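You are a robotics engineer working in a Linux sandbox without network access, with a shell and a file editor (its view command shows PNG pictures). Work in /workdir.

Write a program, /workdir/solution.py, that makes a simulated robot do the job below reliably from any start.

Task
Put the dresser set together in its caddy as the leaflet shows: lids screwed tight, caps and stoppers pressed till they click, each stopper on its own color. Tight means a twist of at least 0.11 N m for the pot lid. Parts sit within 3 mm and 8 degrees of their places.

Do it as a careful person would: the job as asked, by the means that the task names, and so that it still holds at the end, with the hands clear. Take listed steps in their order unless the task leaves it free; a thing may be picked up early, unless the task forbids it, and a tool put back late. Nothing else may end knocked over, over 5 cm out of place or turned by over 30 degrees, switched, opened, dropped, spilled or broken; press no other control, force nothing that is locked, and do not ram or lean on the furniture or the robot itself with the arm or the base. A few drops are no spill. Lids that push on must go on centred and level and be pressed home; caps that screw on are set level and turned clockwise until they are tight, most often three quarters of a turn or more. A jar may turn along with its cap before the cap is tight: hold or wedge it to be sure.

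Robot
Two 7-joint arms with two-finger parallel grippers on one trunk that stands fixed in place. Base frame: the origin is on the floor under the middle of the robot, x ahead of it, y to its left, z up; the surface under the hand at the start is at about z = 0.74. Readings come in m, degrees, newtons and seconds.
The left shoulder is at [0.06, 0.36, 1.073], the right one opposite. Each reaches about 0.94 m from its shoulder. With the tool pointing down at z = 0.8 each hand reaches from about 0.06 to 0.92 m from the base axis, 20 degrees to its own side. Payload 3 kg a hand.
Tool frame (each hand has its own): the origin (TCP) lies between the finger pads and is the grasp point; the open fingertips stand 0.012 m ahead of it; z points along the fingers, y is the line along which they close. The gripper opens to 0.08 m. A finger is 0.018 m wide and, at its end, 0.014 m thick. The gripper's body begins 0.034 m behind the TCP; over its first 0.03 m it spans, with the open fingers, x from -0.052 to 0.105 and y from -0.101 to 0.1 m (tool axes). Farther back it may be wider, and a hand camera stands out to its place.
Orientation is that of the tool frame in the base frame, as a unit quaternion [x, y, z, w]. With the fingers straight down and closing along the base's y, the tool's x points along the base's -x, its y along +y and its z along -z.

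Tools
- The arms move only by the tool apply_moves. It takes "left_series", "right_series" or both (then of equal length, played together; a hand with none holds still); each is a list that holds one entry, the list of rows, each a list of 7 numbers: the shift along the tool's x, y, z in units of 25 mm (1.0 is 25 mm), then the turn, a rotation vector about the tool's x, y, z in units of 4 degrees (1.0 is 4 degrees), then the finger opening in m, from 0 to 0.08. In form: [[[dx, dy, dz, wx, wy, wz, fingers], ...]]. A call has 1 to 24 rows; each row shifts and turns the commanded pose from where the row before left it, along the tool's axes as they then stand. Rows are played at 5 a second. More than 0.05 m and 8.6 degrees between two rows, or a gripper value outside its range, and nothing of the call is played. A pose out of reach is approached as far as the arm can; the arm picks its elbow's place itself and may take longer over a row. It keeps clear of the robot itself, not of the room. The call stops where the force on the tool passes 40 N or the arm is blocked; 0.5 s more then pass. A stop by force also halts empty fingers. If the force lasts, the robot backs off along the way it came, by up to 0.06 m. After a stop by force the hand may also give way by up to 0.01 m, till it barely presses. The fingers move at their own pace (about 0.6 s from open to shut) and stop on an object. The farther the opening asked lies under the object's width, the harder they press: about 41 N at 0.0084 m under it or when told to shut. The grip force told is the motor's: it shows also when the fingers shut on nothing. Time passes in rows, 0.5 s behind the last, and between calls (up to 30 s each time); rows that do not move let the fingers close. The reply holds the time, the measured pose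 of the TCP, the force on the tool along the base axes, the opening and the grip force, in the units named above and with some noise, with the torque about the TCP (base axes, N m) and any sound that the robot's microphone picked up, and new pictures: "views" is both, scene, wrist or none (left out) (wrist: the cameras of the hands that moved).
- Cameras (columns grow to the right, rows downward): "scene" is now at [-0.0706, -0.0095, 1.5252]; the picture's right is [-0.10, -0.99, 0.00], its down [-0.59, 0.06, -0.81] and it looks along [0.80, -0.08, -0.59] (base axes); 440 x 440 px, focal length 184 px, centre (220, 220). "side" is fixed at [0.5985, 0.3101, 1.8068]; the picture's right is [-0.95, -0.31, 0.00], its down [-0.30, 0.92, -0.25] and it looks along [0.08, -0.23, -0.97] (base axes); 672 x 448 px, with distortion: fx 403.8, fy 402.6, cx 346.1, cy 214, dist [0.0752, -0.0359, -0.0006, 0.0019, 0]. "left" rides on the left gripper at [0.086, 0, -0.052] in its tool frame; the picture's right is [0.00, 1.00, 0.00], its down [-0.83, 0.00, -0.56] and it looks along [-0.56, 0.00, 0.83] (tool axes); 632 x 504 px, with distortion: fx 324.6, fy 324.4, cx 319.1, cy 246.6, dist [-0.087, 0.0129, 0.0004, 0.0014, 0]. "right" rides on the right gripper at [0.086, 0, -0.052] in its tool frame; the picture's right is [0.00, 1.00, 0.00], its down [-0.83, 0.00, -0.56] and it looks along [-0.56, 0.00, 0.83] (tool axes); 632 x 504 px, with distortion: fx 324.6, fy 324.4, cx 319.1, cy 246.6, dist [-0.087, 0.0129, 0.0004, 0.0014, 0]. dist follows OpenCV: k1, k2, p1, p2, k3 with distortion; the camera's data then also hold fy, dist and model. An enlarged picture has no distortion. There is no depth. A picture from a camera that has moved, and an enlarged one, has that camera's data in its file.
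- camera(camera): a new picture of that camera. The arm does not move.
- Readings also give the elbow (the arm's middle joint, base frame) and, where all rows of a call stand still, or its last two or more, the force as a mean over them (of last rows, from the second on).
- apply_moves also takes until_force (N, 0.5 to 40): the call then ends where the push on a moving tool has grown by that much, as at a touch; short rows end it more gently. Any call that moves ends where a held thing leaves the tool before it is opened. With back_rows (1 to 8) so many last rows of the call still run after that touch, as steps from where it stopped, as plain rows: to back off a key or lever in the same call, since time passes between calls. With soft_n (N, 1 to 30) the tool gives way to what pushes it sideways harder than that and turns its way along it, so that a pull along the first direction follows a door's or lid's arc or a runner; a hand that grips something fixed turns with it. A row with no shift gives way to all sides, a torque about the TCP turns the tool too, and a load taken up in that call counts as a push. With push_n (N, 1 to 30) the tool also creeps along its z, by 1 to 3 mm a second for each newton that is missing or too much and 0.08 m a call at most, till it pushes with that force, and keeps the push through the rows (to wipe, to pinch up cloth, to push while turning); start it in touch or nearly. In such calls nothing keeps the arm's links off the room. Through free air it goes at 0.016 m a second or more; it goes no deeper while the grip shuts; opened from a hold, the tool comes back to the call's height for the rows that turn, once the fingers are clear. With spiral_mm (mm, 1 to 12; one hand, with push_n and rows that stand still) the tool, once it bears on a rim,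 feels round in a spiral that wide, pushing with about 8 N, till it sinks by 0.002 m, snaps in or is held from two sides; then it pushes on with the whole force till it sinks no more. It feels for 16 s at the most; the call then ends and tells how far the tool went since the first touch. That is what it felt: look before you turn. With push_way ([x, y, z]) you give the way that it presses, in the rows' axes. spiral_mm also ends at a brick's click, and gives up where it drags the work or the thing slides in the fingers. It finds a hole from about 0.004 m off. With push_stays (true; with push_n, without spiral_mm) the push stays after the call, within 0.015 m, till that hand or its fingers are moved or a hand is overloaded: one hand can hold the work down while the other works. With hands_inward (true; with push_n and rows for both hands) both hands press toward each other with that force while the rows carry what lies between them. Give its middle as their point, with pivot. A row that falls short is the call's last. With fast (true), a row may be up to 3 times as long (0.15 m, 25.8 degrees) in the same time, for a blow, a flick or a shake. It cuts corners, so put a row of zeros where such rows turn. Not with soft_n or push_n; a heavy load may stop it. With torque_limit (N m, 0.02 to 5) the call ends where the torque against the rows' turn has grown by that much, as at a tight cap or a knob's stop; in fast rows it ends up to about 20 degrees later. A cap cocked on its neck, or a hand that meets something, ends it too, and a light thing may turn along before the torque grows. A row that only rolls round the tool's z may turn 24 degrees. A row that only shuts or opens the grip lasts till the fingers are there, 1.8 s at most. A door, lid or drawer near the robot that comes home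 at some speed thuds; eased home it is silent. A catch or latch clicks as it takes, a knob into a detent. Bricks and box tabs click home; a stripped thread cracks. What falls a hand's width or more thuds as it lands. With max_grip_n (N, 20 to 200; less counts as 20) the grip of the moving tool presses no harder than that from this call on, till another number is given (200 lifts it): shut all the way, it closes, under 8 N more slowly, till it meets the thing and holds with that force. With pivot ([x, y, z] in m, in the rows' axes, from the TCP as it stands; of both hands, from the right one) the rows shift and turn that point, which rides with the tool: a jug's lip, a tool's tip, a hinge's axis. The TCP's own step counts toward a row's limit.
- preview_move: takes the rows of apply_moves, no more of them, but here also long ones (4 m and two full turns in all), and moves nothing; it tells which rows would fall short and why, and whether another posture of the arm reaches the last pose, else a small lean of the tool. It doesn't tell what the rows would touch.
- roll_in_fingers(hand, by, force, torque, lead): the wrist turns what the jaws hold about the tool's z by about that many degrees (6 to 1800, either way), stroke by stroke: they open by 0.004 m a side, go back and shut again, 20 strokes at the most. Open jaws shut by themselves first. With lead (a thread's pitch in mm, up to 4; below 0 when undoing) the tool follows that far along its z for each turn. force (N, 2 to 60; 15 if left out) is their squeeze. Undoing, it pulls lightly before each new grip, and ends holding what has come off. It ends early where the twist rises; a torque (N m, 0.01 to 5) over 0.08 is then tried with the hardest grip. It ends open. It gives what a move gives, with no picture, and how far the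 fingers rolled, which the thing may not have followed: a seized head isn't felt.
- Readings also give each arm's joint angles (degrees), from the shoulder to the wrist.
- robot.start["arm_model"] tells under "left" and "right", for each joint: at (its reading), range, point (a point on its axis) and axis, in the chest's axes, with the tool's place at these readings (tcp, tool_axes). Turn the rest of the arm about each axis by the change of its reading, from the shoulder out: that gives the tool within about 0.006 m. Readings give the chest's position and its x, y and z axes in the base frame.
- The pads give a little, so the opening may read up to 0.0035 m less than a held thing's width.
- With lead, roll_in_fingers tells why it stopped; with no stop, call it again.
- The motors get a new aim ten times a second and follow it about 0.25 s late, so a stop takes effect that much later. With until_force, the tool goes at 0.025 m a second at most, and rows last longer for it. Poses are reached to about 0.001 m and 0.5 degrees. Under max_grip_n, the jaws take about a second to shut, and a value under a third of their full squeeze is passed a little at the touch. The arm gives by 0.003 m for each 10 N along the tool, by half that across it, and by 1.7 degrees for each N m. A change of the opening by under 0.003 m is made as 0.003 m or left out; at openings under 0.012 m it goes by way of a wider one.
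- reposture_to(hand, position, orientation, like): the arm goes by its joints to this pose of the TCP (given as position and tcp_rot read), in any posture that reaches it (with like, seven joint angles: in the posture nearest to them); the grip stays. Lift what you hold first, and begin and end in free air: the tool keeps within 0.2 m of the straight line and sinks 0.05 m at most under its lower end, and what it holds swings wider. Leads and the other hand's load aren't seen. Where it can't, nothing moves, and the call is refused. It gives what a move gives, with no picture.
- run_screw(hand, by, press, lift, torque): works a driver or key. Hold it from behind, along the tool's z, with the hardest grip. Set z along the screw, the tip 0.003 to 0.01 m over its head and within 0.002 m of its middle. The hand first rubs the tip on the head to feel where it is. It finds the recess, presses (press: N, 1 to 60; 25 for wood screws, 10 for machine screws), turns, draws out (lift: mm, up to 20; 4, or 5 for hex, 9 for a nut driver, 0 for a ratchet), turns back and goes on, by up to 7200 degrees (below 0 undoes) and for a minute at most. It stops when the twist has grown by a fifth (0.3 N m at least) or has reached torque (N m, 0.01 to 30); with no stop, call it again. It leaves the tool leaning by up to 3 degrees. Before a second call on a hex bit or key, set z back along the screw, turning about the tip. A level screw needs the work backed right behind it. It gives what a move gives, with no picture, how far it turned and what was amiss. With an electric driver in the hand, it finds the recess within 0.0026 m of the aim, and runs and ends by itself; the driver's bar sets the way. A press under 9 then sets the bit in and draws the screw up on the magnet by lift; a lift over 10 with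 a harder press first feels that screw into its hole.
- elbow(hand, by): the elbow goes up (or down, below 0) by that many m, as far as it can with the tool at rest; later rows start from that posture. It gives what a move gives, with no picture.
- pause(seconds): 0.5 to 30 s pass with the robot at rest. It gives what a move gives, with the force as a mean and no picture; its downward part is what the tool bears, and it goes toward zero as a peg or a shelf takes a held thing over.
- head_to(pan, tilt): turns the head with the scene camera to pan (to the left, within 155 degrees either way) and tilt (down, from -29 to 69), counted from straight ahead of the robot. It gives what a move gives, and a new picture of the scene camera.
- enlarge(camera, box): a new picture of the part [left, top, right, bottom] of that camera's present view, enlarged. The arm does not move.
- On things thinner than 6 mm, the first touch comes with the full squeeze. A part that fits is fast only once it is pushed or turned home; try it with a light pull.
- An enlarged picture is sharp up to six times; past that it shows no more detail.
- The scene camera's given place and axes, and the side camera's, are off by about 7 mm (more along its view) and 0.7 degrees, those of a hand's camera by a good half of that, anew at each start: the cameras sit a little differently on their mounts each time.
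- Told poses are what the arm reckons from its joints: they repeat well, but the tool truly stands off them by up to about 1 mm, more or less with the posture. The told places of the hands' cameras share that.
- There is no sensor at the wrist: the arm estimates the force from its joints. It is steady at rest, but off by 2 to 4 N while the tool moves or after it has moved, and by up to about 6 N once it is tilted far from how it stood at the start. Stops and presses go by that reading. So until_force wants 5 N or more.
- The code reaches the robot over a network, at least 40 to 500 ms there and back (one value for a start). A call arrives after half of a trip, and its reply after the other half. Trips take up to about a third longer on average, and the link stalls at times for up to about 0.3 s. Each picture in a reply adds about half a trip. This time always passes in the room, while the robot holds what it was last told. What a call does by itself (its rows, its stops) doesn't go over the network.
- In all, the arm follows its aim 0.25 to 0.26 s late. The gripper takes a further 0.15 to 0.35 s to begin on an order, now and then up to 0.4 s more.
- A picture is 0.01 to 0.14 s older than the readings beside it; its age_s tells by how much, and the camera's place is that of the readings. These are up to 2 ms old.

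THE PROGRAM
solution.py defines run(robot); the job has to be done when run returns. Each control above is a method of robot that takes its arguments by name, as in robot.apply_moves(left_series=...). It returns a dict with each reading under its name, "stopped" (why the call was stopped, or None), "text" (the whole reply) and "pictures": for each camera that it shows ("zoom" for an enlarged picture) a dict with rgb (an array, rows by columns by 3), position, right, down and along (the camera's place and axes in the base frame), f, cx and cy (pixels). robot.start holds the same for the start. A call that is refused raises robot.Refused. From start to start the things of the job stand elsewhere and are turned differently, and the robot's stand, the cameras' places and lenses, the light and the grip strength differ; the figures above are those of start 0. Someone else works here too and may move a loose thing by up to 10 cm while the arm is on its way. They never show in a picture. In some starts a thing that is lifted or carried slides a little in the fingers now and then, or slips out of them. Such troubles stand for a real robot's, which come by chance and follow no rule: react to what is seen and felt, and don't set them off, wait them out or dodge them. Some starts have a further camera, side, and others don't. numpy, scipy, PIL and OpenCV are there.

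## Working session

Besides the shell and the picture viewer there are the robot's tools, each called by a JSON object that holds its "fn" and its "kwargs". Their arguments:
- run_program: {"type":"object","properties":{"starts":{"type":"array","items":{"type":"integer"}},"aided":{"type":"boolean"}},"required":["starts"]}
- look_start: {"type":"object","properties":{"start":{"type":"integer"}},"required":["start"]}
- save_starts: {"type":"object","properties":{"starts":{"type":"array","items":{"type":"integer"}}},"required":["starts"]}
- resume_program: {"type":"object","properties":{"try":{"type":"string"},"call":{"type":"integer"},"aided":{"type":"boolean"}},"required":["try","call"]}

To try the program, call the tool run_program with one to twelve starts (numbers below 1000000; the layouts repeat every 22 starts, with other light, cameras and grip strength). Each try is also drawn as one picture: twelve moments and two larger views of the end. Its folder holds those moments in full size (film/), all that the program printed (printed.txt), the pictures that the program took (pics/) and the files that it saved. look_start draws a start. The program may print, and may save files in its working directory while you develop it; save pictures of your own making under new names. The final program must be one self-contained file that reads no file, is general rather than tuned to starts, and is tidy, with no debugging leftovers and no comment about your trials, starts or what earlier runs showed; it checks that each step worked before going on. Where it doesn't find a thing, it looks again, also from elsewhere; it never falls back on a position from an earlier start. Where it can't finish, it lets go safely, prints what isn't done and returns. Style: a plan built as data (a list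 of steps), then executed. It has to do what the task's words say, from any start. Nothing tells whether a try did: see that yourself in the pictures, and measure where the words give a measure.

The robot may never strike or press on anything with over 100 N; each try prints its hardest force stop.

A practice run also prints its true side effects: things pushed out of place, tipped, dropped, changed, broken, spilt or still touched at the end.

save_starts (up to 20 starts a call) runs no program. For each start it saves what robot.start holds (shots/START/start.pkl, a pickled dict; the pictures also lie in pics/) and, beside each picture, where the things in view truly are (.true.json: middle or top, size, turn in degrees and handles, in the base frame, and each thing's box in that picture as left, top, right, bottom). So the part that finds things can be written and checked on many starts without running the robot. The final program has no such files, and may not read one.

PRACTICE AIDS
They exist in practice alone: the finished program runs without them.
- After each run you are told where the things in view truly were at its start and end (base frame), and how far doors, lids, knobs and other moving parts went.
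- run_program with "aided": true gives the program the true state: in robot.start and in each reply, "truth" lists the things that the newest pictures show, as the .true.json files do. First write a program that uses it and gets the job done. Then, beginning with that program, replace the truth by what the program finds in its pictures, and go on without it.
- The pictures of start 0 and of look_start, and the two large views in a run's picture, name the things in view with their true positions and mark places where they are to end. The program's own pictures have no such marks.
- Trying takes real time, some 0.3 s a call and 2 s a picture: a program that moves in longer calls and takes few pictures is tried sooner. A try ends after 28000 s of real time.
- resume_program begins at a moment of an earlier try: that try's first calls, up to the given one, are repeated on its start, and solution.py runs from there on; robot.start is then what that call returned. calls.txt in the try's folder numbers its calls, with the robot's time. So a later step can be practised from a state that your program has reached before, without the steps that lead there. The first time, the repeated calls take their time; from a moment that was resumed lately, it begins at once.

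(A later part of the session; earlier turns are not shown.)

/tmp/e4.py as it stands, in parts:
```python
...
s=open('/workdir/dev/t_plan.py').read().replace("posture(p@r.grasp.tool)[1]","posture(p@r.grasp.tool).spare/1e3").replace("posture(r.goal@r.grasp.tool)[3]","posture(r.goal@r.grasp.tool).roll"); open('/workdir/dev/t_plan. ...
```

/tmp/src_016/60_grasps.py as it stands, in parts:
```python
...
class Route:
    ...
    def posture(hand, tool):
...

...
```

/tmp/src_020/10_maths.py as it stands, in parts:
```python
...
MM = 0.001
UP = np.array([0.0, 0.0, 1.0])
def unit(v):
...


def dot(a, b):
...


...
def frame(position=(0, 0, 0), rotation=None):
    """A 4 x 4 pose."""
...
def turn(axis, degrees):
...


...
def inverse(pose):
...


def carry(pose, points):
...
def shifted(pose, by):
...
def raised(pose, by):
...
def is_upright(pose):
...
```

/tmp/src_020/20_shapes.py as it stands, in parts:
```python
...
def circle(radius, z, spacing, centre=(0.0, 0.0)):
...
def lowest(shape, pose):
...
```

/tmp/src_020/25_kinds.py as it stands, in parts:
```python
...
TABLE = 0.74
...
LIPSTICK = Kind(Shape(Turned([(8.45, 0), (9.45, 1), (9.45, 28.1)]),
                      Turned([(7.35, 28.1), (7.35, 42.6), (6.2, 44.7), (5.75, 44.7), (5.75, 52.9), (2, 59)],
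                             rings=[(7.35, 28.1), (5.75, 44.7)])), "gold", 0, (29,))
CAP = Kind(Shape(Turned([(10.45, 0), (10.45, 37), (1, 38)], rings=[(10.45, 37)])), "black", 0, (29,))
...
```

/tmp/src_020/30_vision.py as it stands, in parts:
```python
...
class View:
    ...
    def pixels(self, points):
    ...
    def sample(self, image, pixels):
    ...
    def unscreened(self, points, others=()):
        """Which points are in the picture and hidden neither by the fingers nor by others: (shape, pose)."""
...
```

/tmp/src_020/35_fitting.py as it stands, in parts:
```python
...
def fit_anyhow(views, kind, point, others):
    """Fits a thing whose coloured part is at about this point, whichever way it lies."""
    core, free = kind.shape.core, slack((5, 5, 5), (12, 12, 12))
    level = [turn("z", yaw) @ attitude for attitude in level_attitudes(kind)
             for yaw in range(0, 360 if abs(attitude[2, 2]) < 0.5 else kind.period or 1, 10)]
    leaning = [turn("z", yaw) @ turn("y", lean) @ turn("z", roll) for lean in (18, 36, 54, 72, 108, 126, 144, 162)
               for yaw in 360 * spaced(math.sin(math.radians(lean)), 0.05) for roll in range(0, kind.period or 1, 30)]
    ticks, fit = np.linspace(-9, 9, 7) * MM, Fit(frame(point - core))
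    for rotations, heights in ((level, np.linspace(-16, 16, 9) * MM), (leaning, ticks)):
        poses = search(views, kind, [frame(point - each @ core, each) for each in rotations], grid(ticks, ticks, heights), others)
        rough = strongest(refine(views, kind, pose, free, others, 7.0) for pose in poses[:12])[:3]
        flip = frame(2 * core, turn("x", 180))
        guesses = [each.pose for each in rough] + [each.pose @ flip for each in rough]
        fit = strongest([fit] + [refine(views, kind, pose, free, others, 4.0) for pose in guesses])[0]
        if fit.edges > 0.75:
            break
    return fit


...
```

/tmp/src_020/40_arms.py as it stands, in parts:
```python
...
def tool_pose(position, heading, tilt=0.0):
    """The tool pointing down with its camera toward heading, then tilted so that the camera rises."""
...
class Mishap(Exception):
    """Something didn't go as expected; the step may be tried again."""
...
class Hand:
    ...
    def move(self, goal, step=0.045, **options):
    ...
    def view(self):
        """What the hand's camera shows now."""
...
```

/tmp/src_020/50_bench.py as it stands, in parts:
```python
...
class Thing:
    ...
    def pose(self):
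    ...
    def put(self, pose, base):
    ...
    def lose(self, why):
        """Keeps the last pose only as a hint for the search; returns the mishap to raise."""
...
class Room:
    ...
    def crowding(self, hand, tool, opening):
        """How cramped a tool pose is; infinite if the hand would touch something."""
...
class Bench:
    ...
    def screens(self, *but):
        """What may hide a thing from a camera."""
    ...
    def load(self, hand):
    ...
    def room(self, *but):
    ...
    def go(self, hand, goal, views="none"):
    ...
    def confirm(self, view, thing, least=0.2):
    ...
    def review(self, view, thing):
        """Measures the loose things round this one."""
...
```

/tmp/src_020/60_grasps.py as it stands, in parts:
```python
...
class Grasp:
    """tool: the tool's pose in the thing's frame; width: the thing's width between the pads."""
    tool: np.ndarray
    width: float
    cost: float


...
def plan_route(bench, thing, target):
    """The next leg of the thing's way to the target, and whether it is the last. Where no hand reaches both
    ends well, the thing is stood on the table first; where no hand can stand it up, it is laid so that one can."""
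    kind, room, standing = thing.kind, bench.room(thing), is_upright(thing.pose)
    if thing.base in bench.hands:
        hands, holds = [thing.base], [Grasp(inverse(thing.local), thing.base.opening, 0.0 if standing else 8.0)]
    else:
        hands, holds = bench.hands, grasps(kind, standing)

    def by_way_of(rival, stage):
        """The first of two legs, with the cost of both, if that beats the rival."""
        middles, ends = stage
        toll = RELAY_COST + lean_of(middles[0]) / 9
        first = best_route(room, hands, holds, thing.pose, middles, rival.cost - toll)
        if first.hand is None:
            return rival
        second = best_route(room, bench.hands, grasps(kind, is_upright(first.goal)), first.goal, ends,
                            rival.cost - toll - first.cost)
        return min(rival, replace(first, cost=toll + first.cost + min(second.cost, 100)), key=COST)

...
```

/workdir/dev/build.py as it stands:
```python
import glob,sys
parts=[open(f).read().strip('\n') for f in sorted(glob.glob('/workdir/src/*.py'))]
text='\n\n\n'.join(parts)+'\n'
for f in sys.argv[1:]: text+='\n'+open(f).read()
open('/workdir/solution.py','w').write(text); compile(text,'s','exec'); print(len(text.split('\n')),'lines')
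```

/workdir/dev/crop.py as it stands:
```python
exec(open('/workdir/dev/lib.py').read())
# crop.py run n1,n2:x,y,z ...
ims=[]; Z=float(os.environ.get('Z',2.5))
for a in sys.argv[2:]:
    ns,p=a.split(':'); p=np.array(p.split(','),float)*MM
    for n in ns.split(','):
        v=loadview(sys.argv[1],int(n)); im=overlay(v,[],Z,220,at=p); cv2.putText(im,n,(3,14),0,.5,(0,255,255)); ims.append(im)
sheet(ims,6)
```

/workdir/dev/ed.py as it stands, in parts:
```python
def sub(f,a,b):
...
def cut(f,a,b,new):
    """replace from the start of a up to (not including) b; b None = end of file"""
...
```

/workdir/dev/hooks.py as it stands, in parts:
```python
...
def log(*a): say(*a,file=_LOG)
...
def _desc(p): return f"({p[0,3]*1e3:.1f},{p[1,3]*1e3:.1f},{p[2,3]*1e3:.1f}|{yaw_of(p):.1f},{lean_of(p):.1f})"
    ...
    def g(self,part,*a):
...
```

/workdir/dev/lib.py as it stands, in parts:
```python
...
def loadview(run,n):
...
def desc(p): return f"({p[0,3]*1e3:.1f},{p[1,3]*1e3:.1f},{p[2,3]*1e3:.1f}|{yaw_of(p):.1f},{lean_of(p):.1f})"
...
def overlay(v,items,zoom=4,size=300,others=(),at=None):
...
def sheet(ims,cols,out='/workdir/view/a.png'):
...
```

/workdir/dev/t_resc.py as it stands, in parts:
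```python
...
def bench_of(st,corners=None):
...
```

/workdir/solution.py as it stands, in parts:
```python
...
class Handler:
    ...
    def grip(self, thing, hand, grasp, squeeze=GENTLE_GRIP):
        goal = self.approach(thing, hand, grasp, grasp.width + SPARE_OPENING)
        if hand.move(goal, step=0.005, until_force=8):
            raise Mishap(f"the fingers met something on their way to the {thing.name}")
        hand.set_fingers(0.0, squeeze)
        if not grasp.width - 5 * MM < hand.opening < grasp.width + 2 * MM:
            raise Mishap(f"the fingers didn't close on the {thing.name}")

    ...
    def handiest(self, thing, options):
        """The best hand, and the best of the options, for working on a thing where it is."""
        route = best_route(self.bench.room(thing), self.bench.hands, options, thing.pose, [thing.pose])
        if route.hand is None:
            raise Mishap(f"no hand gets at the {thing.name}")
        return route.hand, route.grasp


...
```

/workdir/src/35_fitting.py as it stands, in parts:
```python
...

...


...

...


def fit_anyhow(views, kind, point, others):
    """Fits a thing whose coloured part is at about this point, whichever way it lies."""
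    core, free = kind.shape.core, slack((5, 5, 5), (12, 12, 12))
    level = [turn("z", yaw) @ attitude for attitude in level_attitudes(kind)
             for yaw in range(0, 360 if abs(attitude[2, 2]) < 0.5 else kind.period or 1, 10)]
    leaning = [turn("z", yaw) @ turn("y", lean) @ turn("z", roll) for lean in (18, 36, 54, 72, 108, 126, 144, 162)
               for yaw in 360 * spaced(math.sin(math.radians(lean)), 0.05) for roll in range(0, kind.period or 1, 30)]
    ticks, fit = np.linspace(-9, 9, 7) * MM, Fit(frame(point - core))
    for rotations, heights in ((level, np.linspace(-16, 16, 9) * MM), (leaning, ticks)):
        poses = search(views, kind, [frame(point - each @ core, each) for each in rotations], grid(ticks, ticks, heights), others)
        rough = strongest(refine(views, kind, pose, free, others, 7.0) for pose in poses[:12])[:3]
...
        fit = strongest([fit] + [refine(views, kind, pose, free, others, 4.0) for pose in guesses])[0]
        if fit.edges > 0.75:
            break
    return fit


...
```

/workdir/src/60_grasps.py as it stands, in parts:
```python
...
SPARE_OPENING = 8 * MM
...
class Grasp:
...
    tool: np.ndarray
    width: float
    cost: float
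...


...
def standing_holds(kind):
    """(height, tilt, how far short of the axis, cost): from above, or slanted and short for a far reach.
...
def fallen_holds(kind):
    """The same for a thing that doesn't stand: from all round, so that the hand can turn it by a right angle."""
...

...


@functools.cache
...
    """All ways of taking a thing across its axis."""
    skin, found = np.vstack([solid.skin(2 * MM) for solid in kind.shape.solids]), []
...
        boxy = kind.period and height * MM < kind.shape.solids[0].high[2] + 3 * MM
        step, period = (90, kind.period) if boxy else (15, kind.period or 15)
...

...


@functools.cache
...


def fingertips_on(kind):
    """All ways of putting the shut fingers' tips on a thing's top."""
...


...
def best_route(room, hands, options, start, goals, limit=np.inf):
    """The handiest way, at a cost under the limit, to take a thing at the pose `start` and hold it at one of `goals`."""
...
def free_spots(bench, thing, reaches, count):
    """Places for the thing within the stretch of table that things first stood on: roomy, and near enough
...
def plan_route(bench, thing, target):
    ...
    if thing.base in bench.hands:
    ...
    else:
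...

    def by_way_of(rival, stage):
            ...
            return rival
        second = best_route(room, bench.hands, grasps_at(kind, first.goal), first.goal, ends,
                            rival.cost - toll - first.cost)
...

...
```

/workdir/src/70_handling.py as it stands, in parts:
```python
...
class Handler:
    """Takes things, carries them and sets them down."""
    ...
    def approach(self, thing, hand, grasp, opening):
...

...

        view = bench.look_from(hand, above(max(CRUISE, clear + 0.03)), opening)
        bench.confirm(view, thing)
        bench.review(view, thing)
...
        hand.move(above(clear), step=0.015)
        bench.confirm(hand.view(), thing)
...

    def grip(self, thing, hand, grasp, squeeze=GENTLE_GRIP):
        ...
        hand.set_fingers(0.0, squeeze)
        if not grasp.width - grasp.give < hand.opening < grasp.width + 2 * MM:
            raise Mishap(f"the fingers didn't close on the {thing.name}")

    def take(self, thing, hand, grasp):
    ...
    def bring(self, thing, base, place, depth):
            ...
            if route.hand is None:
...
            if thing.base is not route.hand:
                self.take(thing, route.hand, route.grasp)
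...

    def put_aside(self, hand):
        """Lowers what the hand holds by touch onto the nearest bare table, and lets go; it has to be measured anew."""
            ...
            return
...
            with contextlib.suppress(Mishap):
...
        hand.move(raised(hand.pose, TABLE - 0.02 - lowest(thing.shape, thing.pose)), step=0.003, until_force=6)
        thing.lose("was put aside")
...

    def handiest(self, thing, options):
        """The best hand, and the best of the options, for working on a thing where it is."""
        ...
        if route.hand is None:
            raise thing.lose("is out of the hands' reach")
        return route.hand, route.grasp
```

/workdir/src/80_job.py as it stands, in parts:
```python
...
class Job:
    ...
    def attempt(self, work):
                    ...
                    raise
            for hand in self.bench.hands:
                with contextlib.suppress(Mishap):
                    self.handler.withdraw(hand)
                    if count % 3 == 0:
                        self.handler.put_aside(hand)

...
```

```bash
cd /workdir && cat > /tmp/e3.py <<'EOF'
exec(open('/workdir/dev/ed.py').read())
sub('60_grasps.py','''    """tool: the tool's pose in the thing's frame; width: the thing's width between the pads."""
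    tool: np.ndarray
    width: float
    cost: float
''','''    """tool: the tool's pose in the thing's frame; width: the thing's width between the pads;
    give: by how much less than that the fingers may end up apart."""
    tool: np.ndarray
    width: float
    cost: float
    give: float = 5 * MM
''')
sub('60_grasps.py','''@functools.cache
def grasps(kind, standing=True):
    """All ways of taking a thing across its axis."""
    skin, found = np.vstack([solid.skin(2 * MM) for solid in kind.shape.solids]), []
    for height, tilt, short, cost in standing_holds(kind) if standing else fallen_holds(kind):
''','''def rough_holds(kind):
    """The same at any tilt and anywhere along the thing, but for a lipstick's soft end."""
    heights = np.arange(-2, 40 if kind is LIPSTICK else kind.shape.height / MM + 4, 4)
    for height, tilt, short in itertools.product(heights, range(-180, 180, 18), (0, 3, 6, 9)):
        yield height, tilt, short * np.sign(tilt), abs(height - kind.shape.core[2] / MM) / 8 + short / 3


@functools.cache
def grasps(kind, holds=standing_holds):
    """All ways of taking a thing across its axis."""
    skin, found = np.vstack([solid.skin(2 * MM) for solid in kind.shape.solids]), []
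    for height, tilt, short, cost in holds(kind):
''')
sub('60_grasps.py','''def fingertips_on(kind):''','''def grasps_at(kind, pose):
    return grasps(kind, standing_holds if is_upright(pose) else fallen_holds)


@functools.cache
def makeshifts(kind):
    """Grasps that do for lifting a thing out of a tight corner: rough ones, also askew, and end to end."""
    found = list(grasps(kind, rough_holds))
    for grasp, slew in itertools.product(grasps(kind, rough_holds), [frame(rotation=turn("z", a)) for a in (25, -25)]):
        wider = 0.1 * grasp.width + 6 * MM
        found.append(Grasp(grasp.tool @ slew, grasp.width + wider, grasp.cost + 2, grasp.give + wider))
    for heading, quarter, short in itertools.product(range(0, 360, 15), (90, -90), (0, 3, 6, 9)):
        tool = tool_pose(kind.shape.middle, heading, 90) @ frame((0, 0, -short * MM), turn("z", quarter))
        found += [Grasp(tool, kind.shape.height, 3 + short / 3)] if kind is not LIPSTICK else []
    return [grasp for grasp in found if grasp.width + SPARE_OPENING < 0.08]


def fingertips_on(kind):''')
sub('60_grasps.py','hands, holds = bench.hands, grasps(kind, standing)','hands, holds = bench.hands, grasps_at(kind, thing.pose)')
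sub('60_grasps.py','grasps(kind, is_upright(first.goal)), first.goal','grasps_at(kind, first.goal), first.goal')
sub('70_handling.py','grasp.width - 5 * MM < hand.opening','grasp.width - grasp.give < hand.opening')
sub('70_handling.py','''                for hand in self.bench.hands:
                    self.put_aside(hand)
                raise thing.lose("is out of the hands' reach")
''','''                if thing.base not in self.bench.hands:
                    self.take(thing, *self.handiest(thing, makeshifts(thing.kind)))
                self.put_aside(thing.base)
                raise Mishap(f"the {thing.name} can't be brought to its place")
''')
sub('70_handling.py','''            raise Mishap(f"no hand gets at the {thing.name}")''','''            raise thing.lose("is out of the hands' reach")''')
cut('70_handling.py','''        with contextlib.suppress(Mishap):
            for spot in free_spots''','''        hand.move(raised(hand.pose, TABLE - 0.02''','''        foot, room = np.r_[carry(thing.pose, thing.shape.middle)[:2], lowest(thing.shape, thing.pose)], self.bench.room()
        spots = free_spots(self.bench, thing, [(foot, 0.0), (hand.linkage.shoulder, 0.72)], 8)
        tools = [shifted(hand.pose, spot + 5 * MM * UP - foot) for spot in spots]
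        costs = [hand.linkage.posture(tool).strain + room.crowding(hand, tool, hand.opening) + k for k, tool in enumerate(tools)]
        if min(costs, default=np.inf) < np.inf:
            with contextlib.suppress(Mishap):
                self.bench.go(hand, raised(tools[np.argmin(costs)], 0.025))
''')
sub('70_handling.py','''        bench.confirm(view, thing)
        bench.review(view, thing)
''','''        bench.confirm(view, thing)
        bench.review(view, thing)
        if thing.kind is CAP and is_upended(view, thing.pose, bench.screens(thing)):
            thing.put(thing.pose @ flipped(thing.shape), thing.base)
            raise Mishap(f"the {thing.name} stands the other way up")
''')
sub('35_fitting.py','''        flip = frame(2 * core, turn("x", 180))
        guesses = [each.pose for each in rough] + [each.pose @ flip for each in rough]
''','''        guesses = [each.pose for each in rough] + [each.pose @ flipped(kind.shape) for each in rough]
''')
sub('35_fitting.py','''def fit_anyhow(views''','''def flipped(shape):
    return frame(2 * shape.core, turn("x", 180))


def is_upended(view, pose, others):
    """Whether a cap stands the other way up than this pose says. Its ends look alike,
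    but its mouth is far darker than its wall."""
    def brightness(points):
        points = carry(pose, points)[view.unscreened(carry(pose, points), others)]
        return np.median(view.sample(view.hues, view.pixels(points))[:, 0]) if len(points) > 5 else np.nan

    eye, right_way = carry(inverse(pose), view.pose[:3, 3]), pose[2, 2] > 0
    wall = np.vstack([circle(CAP.shape.high[0], z * MM, 2 * MM)[0] for z in (8, 19, 30)])
    shade = (brightness(wall[dot(unit(wall * [1, 1, 0]), unit(eye - wall)) > 0.15])
             - brightness(circle(4 * MM, CAP.shape.height * right_way, MM)[0]))
    return abs(pose[2, 2]) > 0.9 and (shade > 1 if right_way else shade < 1)


def fit_anyhow(views''')
EOF
python /tmp/e3.py && cat > dev/t_resc3.py <<'EOF'
exec(open('/workdir/dev/t_resc.py').read().rsplit('\nif __name__',1)[0])
cases=pickle.load(open(f'/tmp/cases_{sys.argv[1]}.pkl','rb'))
if sys.argv[1]=='0':
    for run,n,name in (('021_start18',76,'green stopper'),('021_start18',87,'blue stopper'),('021_start18',137,'right lipstick'),('021_start18',151,'left cap')):
        v=loadview(run,n); cases.insert(0,(name,{k:s[0] for k,s in v.d['state'].items() if np.any(s[0])},None,'real'))
    for n in (180,181,190,191,192): v=loadview('021_start9',n); P=v.d['state']['left cap'][0]; print(n,is_upended(v,P,()),is_upended(v,P@flipped(CAP.shape),()))
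    for n in (118,): v=loadview('016_start16',n); P=v.d['state']['left cap'][0]; print(n,is_upended(v,P,()),is_upended(v,P@flipped(CAP.shape),()))
ok={}; T=[]
for n,st,co,tg in cases:
    b=bench_of(st,co); t=b.things[n]; t0=time.time(); M=makeshifts(t.kind); t1=time.time()
    r=best_route(b.room(t),b.hands,M,t.pose,[t.pose]); T.append((t1-t0,time.time()-t1))
    ok.setdefault(n.split()[1],[]).append(r.hand is not None)
    if isinstance(tg,str): print(n,r.hand and (r.hand.side,r.cost,desc(t.pose@r.grasp.tool),r.grasp.width))
print({k:(sum(v),len(v)) for k,v in ok.items()},np.max(T,0),np.mean(T,0))
EOF
time (timeout 500 python dev/t_resc3.py 0 & timeout 500 python dev/t_resc3.py 11; wait)
```

```text
180 True False
181 True False
190 True False
191 True False
192 False True
118 False False
left cap ('right', np.float64(11.739718071617826), '(713.0,-203.1,759.1|-113.0,180.0)', np.float64(0.02896396012781735))
right lipstick ('left', np.float64(4.289216071606035), '(694.1,-80.2,777.1|95.9,165.0)', np.float64(0.02679))
blue stopper ('right', np.float64(17.810006494598287), '(754.8,-102.5,783.4|-131.4,162.0)', np.float64(0.017688077336099717))
green stopper ('right', np.float64(9.191632292233805), '(710.0,-284.1,776.6|-154.6,180.0)', np.float64(0.009547410195535422))
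{'cap': (8, 14), 'lipstick': (6, 8), 'stopper': (22, 29), 'bottle': (9, 13), 'lid': (7, 7), 'pot': (2, 2)} [7.77 7.13] [0.31 2.  ]
{'stopper': (18, 25), 'lipstick': (6, 14), 'cap': (9, 15), 'bottle': (7, 12), 'pot': (5, 5), 'lid': (5, 7)} [7.53 7.54] [0.29 2.35]
real	3m27.684s
user	6m14.426s
sys	0m0.733s
```

```bash
cd /workdir && cat >> dev/hooks.py <<'EOF'
_hd=Handler.handiest
def _hdl(self,thing,options):
    t0=_time.process_time(); h,g=_hd(self,thing,options)
    if len(options)>500: log(f"  ROUTE makeshift {thing.name} {h.side} cost {g.cost:.1f} w {g.width*1e3:.1f} give {g.give*1e3:.0f} pick {_desc(thing.pose@g.tool)} {_time.process_time()-t0:.1f}s")
    return h,g
Handler.handiest=_hdl
EOF
sed -i 's/^TRIES=4/TRIES=6/' dev/drops.py; python dev/build.py dev/hooks.py dev/drops.py
```

```text
1948 lines
```

{"fn": "run_program", "kwargs": {"starts": [9,18], "aided": true}}

```text
start 9: the program ran to its end; ended at 1605 s after 593 calls; force stops 0; side effects: ds stopper pink broken; picture: runs/022_start9/film.png
truly, at the start (base frame, m): dresser caddy middle [0.78, -0.025, 0.764], turned -72.0 degrees; scent bottle middle [0.837, 0.174, 0.775], turned -114.0 degrees; scent bottle middle [0.885, 0.296, 0.775], turned -61.0 degrees; scent bottle middle [0.913, 0.217, 0.775], turned -55.0 degrees; cream pot middle [0.71, 0.231, 0.76], turned -87.0 degrees; open lipstick middle [0.702, -0.267, 0.773], turned -107.0 degrees; cream pot middle [0.64, 0.226, 0.76], turned -90.0 degrees; open lipstick middle [0.689, -0.31, 0.773], turned -107.0 degrees; bottle stopper middle [0.61, -0.361, 0.765], turned -107.0 degrees; bottle stopper middle [0.64, -0.265, 0.765], turned -107.0 degrees; bottle stopper middle [0.625, -0.313, 0.765], turned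 -107.0 degrees; pot lid middle [0.802, -0.244, 0.748], turned -106.0 degrees; lipstick cap middle [0.676, -0.352, 0.763], turned -107.0 degrees; pot lid middle [0.79, -0.381, 0.748], turned -117.0 degrees; lipstick cap middle [0.663, -0.394, 0.763], turned -107.0 degrees; stopper board middle [0.654, -0.322, 0.748], turned -107.0 degrees
truly, at the end (base frame, m): dresser caddy middle [0.78, -0.025, 0.764], turned -72.0 degrees; scent bottle middle [0.785, 0.066, 0.783], turned -71.0 degrees; scent bottle middle [0.811, -0.015, 0.783], turned -87.0 degrees; scent bottle middle [0.838, -0.095, 0.783], turned -72.0 degrees; cream pot middle [0.774, -0.124, 0.768], turned -161.0 degrees; open lipstick middle [0.739, -0.015, 0.777], turned -87.0 degrees; cream pot middle [0.717, 0.051, 0.768], turned -70.0 degrees; open lipstick middle [0.753, -0.057, 0.777], turned -147.0 degrees; bottle stopper middle [-11.049, 6.548, -60.009], turned -167.0 degrees; bottle stopper middle [0.811, -0.015, 0.828], turned 153.0 degrees; bottle stopper middle [0.838, -0.095, 0.828], turned 51.0 degrees; pot lid middle [0.717, 0.051, 0.787], turned 90.0 degrees; lipstick cap middle [0.739, -0.015, 0.795], turned -42.0 degrees; pot lid middle [0.774, -0.124, 0.787], turned 81.0 degrees; lipstick cap middle [0.753, -0.057, 0.795], turned -102.0 degrees; stopper board middle [0.654, -0.322, 0.748], turned -107.0 degrees
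GAVE UP pink stopper the pink stopper is nowhere to be seen

start 18: the program ran to its end; ended at 1834 s after 639 calls; force stops 0; side effects: none; picture: runs/022_start18/film.png
truly, at the start (base frame, m): dresser caddy middle [0.756, -0.042, 0.764], turned -80.0 degrees; scent bottle middle [0.869, 0.217, 0.775], turned -79.0 degrees; scent bottle middle [0.883, 0.331, 0.775], turned -86.0 degrees; scent bottle middle [0.754, 0.185, 0.775], turned -117.0 degrees; cream pot middle [0.677, 0.177, 0.76], turned -105.0 degrees; open lipstick middle [0.733, -0.253, 0.773], turned -80.0 degrees; cream pot middle [0.709, 0.282, 0.76], turned -109.0 degrees; open lipstick middle [0.741, -0.296, 0.773], turned -80.0 degrees; bottle stopper middle [0.694, -0.377, 0.765], turned -80.0 degrees; bottle stopper middle [0.677, -0.278, 0.765], turned -80.0 degrees; bottle stopper middle [0.685, -0.328, 0.765], turned -80.0 degrees; pot lid middle [0.865, -0.24, 0.748], turned -102.0 degrees; lipstick cap middle [0.748, -0.339, 0.763], turned -80.0 degrees; pot lid middle [0.828, -0.358, 0.748], turned -109.0 degrees; lipstick cap middle [0.756, -0.383, 0.763], turned -80.0 degrees; stopper board middle [0.715, -0.323, 0.748], turned -80.0 degrees
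truly, at the end (base frame, m): dresser caddy middle [0.754, -0.043, 0.764], turned -81.0 degrees; scent bottle middle [0.774, 0.046, 0.783], turned -81.0 degrees; scent bottle middle [0.787, -0.038, 0.783], turned -107.0 degrees; scent bottle middle [0.8, -0.122, 0.783], turned -81.0 degrees; cream pot middle [0.705, 0.042, 0.768], turned -82.0 degrees; open lipstick middle [0.716, -0.027, 0.777], turned -95.0 degrees; cream pot middle [0.733, -0.139, 0.768], turned -82.0 degrees; open lipstick middle [0.722, -0.07, 0.777], turned -33.0 degrees; bottle stopper middle [0.774, 0.046, 0.828], turned -108.0 degrees; bottle stopper middle [0.787, -0.038, 0.828], turned -39.0 degrees; bottle stopper middle [0.8, -0.122, 0.828], turned -157.0 degrees; pot lid middle [0.705, 0.042, 0.787], turned 102.0 degrees; lipstick cap middle [0.662, 0.136, 0.759], turned -66.0 degrees; pot lid middle [0.733, -0.139, 0.787], turned 95.0 degrees; lipstick cap middle [0.722, -0.07, 0.795], turned -51.0 degrees; stopper board middle [0.715, -0.322, 0.748], turned -80.0 degrees
GAVE UP left cap the left cap stuck on its way down
```

```bash
cd /workdir; V=1 python dev/sum.py 022_start18 | cut -c1-185 | tail -n +3; V=1 python dev/sum.py 022_start9 | cut -c1-185 | grep -A12 "pink stopper slipped" | head -16;  V=1 python dev/sum.py 022_start9 | cut -c1-185 | grep -A12 "cap slipped"
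```

```text
   set green stopper | [165] t=508. heard: thud']
   MISHAP [165] v65 the green stopper slipped out of the fingers
   EXAMINE green stopper v66 at (743.1,-225.4,843.8|-73.2,0.2) -> (709.1,-279.5,767.2|-109.2,90.0) seen 1.00 edges 0.81 paint 0.52 3.7s
   ROUTE green stopper right cost 49.2 h 42 w 19.2 pick (701.2,-238.5,776.2|-79.0,180.0) place (639.0,-182.4,759.5|-0.0,180.0) goal (680.7,-182.4,750.5|180.0,90.0) last False 5.7s
   ROUTE green stopper left cost 19.9 h 27 w 21.6 pick (654.0,-182.4,759.5|-0.0,128.0) place (651.9,-182.4,766.7|180.0,142.0) goal (660.9,-182.4,740.0|0.0,0.0) last False 0.4s
   MISHAP [231] v87 the blue stopper slipped out of the fingers
   EXAMINE blue stopper v88 at (776.2,-61.7,844.0|-13.5,1.2) -> (776.5,-62.0,844.0|-50.2,0.0) seen 0.00 edges 0.00 paint 0.00 1.1s
   EXAMINE blue stopper v99 at (761.2,-126.8,740.0|0.0,0.0) -> (761.2,-126.8,740.0|0.0,0.0) seen 0.00 edges 0.00 paint 0.00 1.3s
   MISHAP [256] v101 the blue stopper is nowhere to be seen
   EXAMINE blue stopper v102 at (776.2,-61.7,844.0|-13.5,1.2) -> (776.5,-62.0,844.0|-50.2,0.0) seen 0.00 edges 0.00 paint 0.00 1.4s
   EXAMINE blue stopper v113 at (761.5,-126.7,740.0|0.0,0.0) -> (761.5,-126.7,740.0|0.0,0.0) seen 0.00 edges 0.00 paint 0.00 1.1s
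   MISHAP [280] v115 the blue stopper is nowhere to be seen
   EXAMINE blue stopper v116 at (776.2,-61.7,844.0|-13.5,1.2) -> (776.5,-62.0,844.0|-50.2,0.0) seen 0.00 edges 0.00 paint 0.00 1.0s
   EXAMINE blue stopper v127 at (761.6,-126.5,740.0|0.0,0.0) -> (761.6,-126.5,740.0|0.0,0.0) seen 0.00 edges 0.00 paint 0.00 1.2s
   MISHAP [303] v129 the blue stopper is nowhere to be seen
   EXAMINE blue stopper v130 at (776.2,-61.7,844.0|-13.5,1.2) -> (776.5,-62.0,844.0|-50.2,0.0) seen 0.00 edges 0.00 paint 0.00 1.2s
   EXAMINE blue stopper v141 at (761.8,-126.7,740.0|0.0,0.0) -> (761.8,-126.7,740.0|0.0,0.0) seen 0.00 edges 0.00 paint 0.00 1.1s
   MISHAP [326] v143 the blue stopper is nowhere to be seen
   EXAMINE blue stopper v144 at (776.2,-61.7,844.0|-13.5,1.2) -> (776.5,-62.0,844.0|-50.2,0.0) seen 0.00 edges 0.00 paint 0.00 1.0s
   EXAMINE blue stopper v155 at (761.7,-125.0,740.0|0.0,0.0) -> (742.7,-136.3,798.1|54.7,0.0) seen 1.00 edges 0.86 paint 0.37 3.6s
   set pink stopper | [376] t=1126 heard: thud']
   MISHAP [376] v167 the pink stopper slipped out of the fingers
   EXAMINE pink stopper v168 at (742.7,-123.7,858.6|-116.5,1.9) -> (728.1,-195.9,742.9|-153.0,0.0) seen 0.93 edges 0.98 paint 0.52 3.6s
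   ROUTE pink stopper right cost 11.3 h 27 w 21.6 pick (728.1,-195.9,769.9|-78.0,180.0) place (660.9,-182.4,767.0|-105.0,180.0) goal (660.9,-182.4,740.0|180.0,0.0) last False 1.4s
   MISHAP [442] v191 the right lipstick slipped out of the fingers
   EXAMINE right lipstick v192 at (726.4,-65.6,807.7|-66.0,0.4) -> (726.2,-65.6,807.7|169.2,0.0) seen 0.00 edges 0.00 paint 0.00 1.2s
   EXAMINE right lipstick v203 at (765.4,-360.4,766.3|0.0,0.0) -> (765.4,-360.4,766.3|0.0,0.0) seen 0.00 edges 0.00 paint 0.00 7.6s
   EXAMINE right lipstick v206 at (744.2,-292.1,766.1|0.0,0.0) -> (726.0,-105.9,763.9|86.2,11.5) seen 0.34 edges 0.79 paint 0.28 3.3s
   EXAMINE right lipstick v209 at (726.0,-105.9,763.9|86.2,11.5) -> (727.8,-98.5,764.6|-104.1,0.0) seen 0.87 edges 0.72 paint 0.12 7.3s
   EXAMINE right lipstick v212 at (675.4,-275.4,773.8|0.0,0.0) -> (762.3,-347.7,764.5|109.5,99.6) seen 0.56 edges 0.67 paint 0.15 17.5s
   EXAMINE right lipstick v215 at (762.3,-347.7,764.5|109.5,99.6) -> (762.3,-347.7,764.5|109.5,99.6) seen 0.00 edges 0.00 paint 0.00 1.1s
   MISHAP [501] v224 the left cap slipped out of the fingers
   EXAMINE left cap v225 at (722.6,-83.3,832.7|-56.3,0.2) -> (742.0,-226.6,769.3|-83.8,124.4) seen 1.00 edges 0.89 paint 0.98 3.1s
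   EXAMINE left cap v228 at (742.0,-226.6,769.3|-83.8,124.4) -> (741.2,-226.0,769.3|-83.2,124.4) seen 1.00 edges 0.85 paint 0.97 12.6s
   ROUTE left cap right cost 128.4 h 20 w 20.9 pick (738.6,-204.6,765.4|96.8,169.4) place (869.4,-261.6,759.1|60.0,135.0) goal (859.4,-278.9,750.1|60.0,90.0) last False 8.3s
   ROUTE left cap right cost 128.5 h 20 w 20.9 pick (869.4,-261.6,759.1|60.0,135.0) place (869.4,-261.6,759.1|60.0,135.0) goal (859.4,-278.9,750.1|60.0,90.0) last False 4.2s
   ROUTE left cap right cost 128.5 h 20 w 20.9 pick (869.4,-261.6,759.1|60.0,135.0) place (869.4,-261.6,759.1|60.0,135.0) goal (859.4,-278.9,750.1|60.0,90.0) last False 4.0s
   ROUTE left cap right cost 128.5 h 20 w 20.9 pick (869.4,-261.6,759.1|60.0,135.0) place (869.4,-261.6,759.1|60.0,135.0) goal (859.4,-278.9,750.1|60.0,90.0) last False 4.2s
   held d=[ 2.03 -0.15 -1.34] rot=[-0.11 -7.8   0.1 ] -> (859.4,-277.8,780.8|-120.1,98.0) seen 0.59 edges 0.81 paint 0.78 SLID
   MISHAP [555] v245 the left cap met something over its place
   ROUTE left cap none 0.2s
   MISHAP [558] v245 the left cap was put aside
   MISHAP [560] v245 the left cap can't be brought to its place
   EXAMINE left cap v246 at (852.3,-278.0,754.7|-70.7,90.2) -> (851.5,-278.2,753.4|-93.0,90.0) seen 1.00 edges 0.98 paint 0.90 3.2s
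   ROUTE left cap right cost 56.1 h 0 w 20.9 pick (851.5,-278.2,762.4|-119.8,180.0) place (838.4,-310.9,759.1|-60.0,180.0) goal (838.4,-310.9,750.1|120.0,90.0) last False 5.6s
   ROUTE left cap right cost 22.7 h 30 w 20.9 pick (823.4,-284.9,759.1|-60.0,128.0) place (820.9,-247.4,770.0|-90.0,142.0) goal (820.9,-238.4,740.0|90.0,0.0) last False 1.7s
   MISHAP [587] v256 the left cap stuck on its way down
   held d=[ 3.24 -0.24 -2.22] rot=[ 0.06 -5.18 -0.05] -> (717.8,-24.5,814.4|54.1,2.7) seen 0.60 edges 0.95 paint 0.89 SLID
   held d=[ 3.07 -0.23 -1.99] rot=[ 0.04 -3.85 -0.04] -> (717.4,-25.5,813.7|54.1,1.7) seen 0.60 edges 0.96 paint 0.90 SLID
   MISHAP [598] v259 the left cap stuck on its way down
   held d=[ 3.48  0.   -2.09] rot=[ 0.13 -2.43 -0.07] -> (716.6,-25.1,834.8|-20.5,1.4) seen 0.60 edges 0.90 paint 0.90 SLID
   held d=[ 3.26 -0.11 -2.21] rot=[ 0.09 -3.97 -0.06] -> (716.7,-27.2,813.4|-21.0,1.6) seen 0.60 edges 0.94 paint 0.90 SLID
   MISHAP [607] v261 the left cap stuck on its way down
   GAVE UP left cap the left cap stuck on its way down
   MISHAP [610] v261 the left cap was put aside
   END 639 calls 270 views t 1833.9 snaps p24. p11.8 p23. p23.7 rolls 499t 10t 2t 505t 1t 1t relays ['green bottle', 'green stopper', 'green stopper', 'pink stopper', 'left cap', 'left 
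   MISHAP [331] v128 the pink stopper slipped out of the fingers
   set pink stopper | [332] t=872. heard: crash']
   EXAMINE pink stopper v129 at (749.8,-12.7,844.7|-29.3,4.7) -> (751.1,-13.5,844.6|-31.9,0.0) seen 0.00 edges 0.00 paint 0.00 1.2s
   MISHAP [351] v139 the pink stopper is nowhere to be seen
   EXAMINE pink stopper v140 at (749.8,-12.7,844.7|-29.3,4.7) -> (751.1,-13.5,844.6|-31.9,0.0) seen 0.00 edges 0.00 paint 0.00 1.1s
   MISHAP [370] v150 the pink stopper is nowhere to be seen
   EXAMINE pink stopper v151 at (749.8,-12.7,844.7|-29.3,4.7) -> (751.1,-13.5,844.6|-31.9,0.0) seen 0.00 edges 0.00 paint 0.00 1.2s
   MISHAP [389] v161 the pink stopper is nowhere to be seen
   EXAMINE pink stopper v162 at (749.8,-12.7,844.7|-29.3,4.7) -> (751.1,-13.5,844.6|-31.9,0.0) seen 0.00 edges 0.00 paint 0.00 1.2s
   MISHAP [409] v172 the pink stopper is nowhere to be seen
   EXAMINE pink stopper v173 at (749.8,-12.7,844.7|-29.3,4.7) -> (751.1,-13.5,844.6|-31.9,0.0) seen 0.00 edges 0.00 paint 0.00 1.1s
   MISHAP [428] v183 the pink stopper is nowhere to be seen
   GAVE UP pink stopper the pink stopper is nowhere to be seen
   MISHAP [513] v226 the left cap slipped out of the fingers
   EXAMINE left cap v227 at (718.5,-127.5,830.5|-93.6,0.2) -> (839.0,-232.3,750.1|-19.2,90.0) seen 1.00 edges 0.90 paint 0.82 3.2s
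   EXAMINE left cap v230 at (839.0,-232.3,750.1|-19.2,90.0) -> (838.0,-232.6,750.1|-108.6,90.0) seen 1.00 edges 0.86 paint 0.77 2.9s
   ROUTE left cap right cost 42.5 h 20 w 20.9 pick (828.9,-214.8,759.1|-63.0,180.0) place (828.8,-328.6,759.1|-60.0,180.0) goal (838.8,-345.9,750.1|120.0,90.0) last False 9.7s
   ROUTE left cap right cost 19.2 h 30 w 20.9 pick (823.8,-319.9,759.1|-60.0,128.0) place (816.8,-385.3,770.0|-120.0,142.0) goal (821.3,-377.5,740.0|60.0,0.0) last False 1.1s
   END 593 calls 256 views t 1605.3 snaps p11.3 p25. p18.3 p30.1 rolls 493t 9t 2t 485t 9t 2t relays ['right pot', 'green bottle', 'green stopper', 'green stopper', 'blue stopper', 'blue
```

```bash
cd /workdir && awk '/left cap right cost 22.7/{f=1} f' runs/022_start18/log.txt | grep -v "^    \[" | cut -c1-170 | sed -n '12,34p'; Z=3 python dev/crop.py 022_start18 253,254:821,-238,770 255,256:716,-27,815 262:662,136,770 && python -c "
import cv2,numpy as np
b=cv2.imread('view/a.png');b=(255*(b/255.)**0.6).astype('uint8');cv2.imwrite('view/a.png',b)"
```

```text
===== set left cap [588] t=1702.0
  ROUTE left cap right cost 2.4 h 31 w 19.9 pick (820.0,-244.2,830.1|-89.9,144.8) place (712.7,-30.3,810.8|-125.6,144.1) goal (716.2,-26.4,780.0|54.2,0.0) last True 0.0s
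    view 257 right call 589 t=1705.1 tool (711.6,-30.8,865.5|-125.3,143.9)
      held d=[ 2.91 -0.32 -1.72] rot=[ 0.1  -2.67 -0.09] -> (714.8,-26.8,834.6|54.5,0.9) seen 0.60 edges 0.95 paint 0.91 
      follow caddy d=[0.31 0.25 0.14] -> (755.6,-42.1,742.1|-80.8,0.0) seen 0.24 edges 0.89 paint 0.84
      follow left lipstick d=[0.77 1.09 0.  ] -> (717.3,-25.0,750.1|-95.8,0.0) seen 0.74 edges 0.93 paint 0.23
    view 258 right call 591 t=1708.2 tool (714.8,-28.5,845.1|-125.9,144.7)
      held d=[ 3.24 -0.24 -2.22] rot=[ 0.06 -5.18 -0.05] -> (717.8,-24.5,814.4|54.1,2.7) seen 0.60 edges 0.95 paint 0.89 SLID
      follow caddy d=[-0.1   0.07  0.16] -> (755.5,-42.0,742.3|-80.8,0.0) seen 0.27 edges 0.89 paint 0.77
      follow left lipstick d=[0.08 0.22 0.  ] -> (717.3,-24.8,750.3|-95.8,0.0) seen 0.74 edges 0.93 paint 0.11
    view 259 right call 593 t=1710.5 tool (715.2,-27.9,844.8|-125.5,147.7)
      held d=[ 3.07 -0.23 -1.99] rot=[ 0.04 -3.85 -0.04] -> (717.4,-25.5,813.7|54.1,1.7) seen 0.60 edges 0.96 paint 0.90 SLID
      follow caddy d=[ 0.08  0.07 -0.06] -> (755.5,-41.9,742.2|-80.8,0.0) seen 0.27 edges 0.92 paint 0.80
      follow left lipstick d=[-0.07 -0.31  0.  ] -> (717.3,-25.0,750.2|-95.8,0.0) seen 0.72 edges 0.94 paint 0.16
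  LOWERED left cap d=[ 0.57 -0.54 30.66] F=[ 0.6 -0.1  1.2] touch
  MISHAP [598] v259 the left cap stuck on its way down
===== set left cap [599] t=1736.4
  ROUTE left cap right cost 3.8 h 31 w 19.9 pick (717.8,-27.2,895.9|-125.6,147.0) place (713.5,-23.2,811.1|159.4,146.0) goal (717.3,-25.0,780.2|-20.8,0.0) last True 0.0s
    view 260 right call 600 t=1739.7 tool (713.6,-23.8,865.9|159.9,145.9)
      held d=[ 3.48  0.   -2.09] rot=[ 0.13 -2.43 -0.07] -> (716.6,-25.1,834.8|-20.5,1.4) seen 0.60 edges 0.90 paint 0.90 SLID
      follow caddy d=[-0.76 -0.56 -0.94] -> (754.8,-42.5,741.3|-80.8,0.0) seen 0.31 edges 0.89 paint 0.88
      follow left lipstick d=[-0.14 -0.92  0.  ] -> (716.4,-26.5,749.3|-95.8,0.0) seen 0.73 edges 0.89 paint 0.21
    view 261 right call 602 t=1742.8 tool (712.5,-25.3,844.2|159.3,144.6)
```

View /workdir/view/a.png

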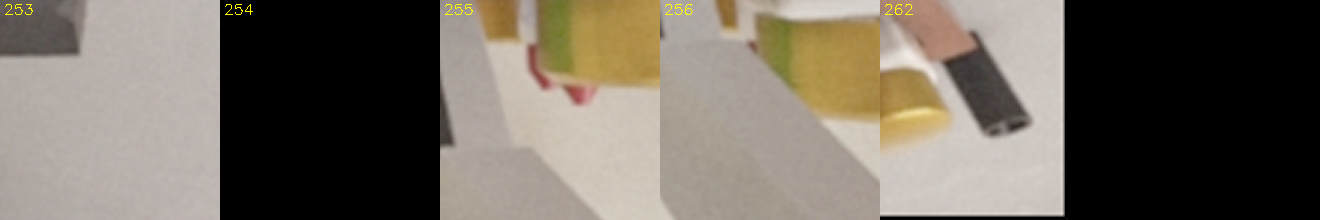

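```bash
cd /workdir && awk '/left cap right cost 22.7/{f=1} f' runs/022_start18/log.txt | sed 's/ el \[[^]]*\]//' | cut -c1-190 | grep -B9 -m1 MISHAP; cat > /tmp/v.py <<'EOF'
exec(open('/workdir/dev/lib.py').read())
ims=[]
for run,n in (('022_start18',253),('022_start18',255),('022_start18',256),('022_start18',258),('021_start9',192),('021_start9',183)):
    v=loadview(run,n); P=v.d['state']['left cap'][0]; im=overlay(v,[],1.1,220,at=carry(P,CAP.shape.middle)); im=(255*(im/255.)**0.6).astype('uint8'); ims.append(im)
    print(n,desc(P),is_upended(v,P,()),is_upended(v,P@flipped(CAP.shape),()))
sheet(ims,6)
EOF
python /tmp/v.py
```

```text
    [584] t=1696.0 right (821.3,-246.5,795.3|-89.5,141.7) F[ 0.8  1.2 -0.1] T[-2.1  0.9  0.2]e-1 g19.9/19.5 j7 -120.9 []
    view 255 right call 584 t=1696.0 tool (821.3,-246.5,795.3|-89.5,141.7)
      held d=[ 2.2  -0.1  -1.37] rot=[ 0.03 -2.57 -0.02] -> (821.6,-239.5,764.8|90.0,3.0) seen 0.60 edges 0.88 paint 0.91 
    [585] t=1697.9 right (820.1,-243.8,776.1|-89.9,144.7) F[-0.4  1.5 -0.4] T[-1.2  0.   0.2]e-1 g19.9/19.6 j7 -119.9 []
    [586] t=1698.8 right (820.1,-244.1,775.6|-89.9,144.7) F[ 0.9  0.5 -1. ] T[-0.5  1.1  0.6]e-1 g19.9/19.4 j7 -119.9 []
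    view 256 right call 586 t=1698.8 tool (820.1,-244.1,775.6|-89.9,144.7)
      held d=[ 2.46 -0.5  -1.49] rot=[ 0.11 -1.94 -0.08] -> (820.6,-239.1,744.7|89.9,0.6) seen 0.60 edges 0.96 paint 0.91 
    [587] t=1700.5 right (820.3,-244.1,775.4|-89.9,144.7) F[ 0.1  0.8 -0.4] T[-0.9  0.6 -0.1]e-1 g19.9/20.4 j7 -119.9 ['stopped in row 3 (right hand): UF']
  LOWERED left cap d=[-0.01 -0.71  4.5 ] F=[ 0.1  0.8 -0.4] touch
  MISHAP [587] v256 the left cap stuck on its way down
253 (838.4,-310.9,750.1|120.0,90.0) False False
255 (821.5,-237.7,765.0|90.0,0.5) False True
256 (820.2,-238.6,744.7|89.9,0.2) False True
258 (717.8,-24.8,814.1|54.1,0.3) False True
192 (739.8,-16.3,832.5|17.9,0.5) False True
183 (739.4,-15.7,811.9|-101.9,0.2) False True
```

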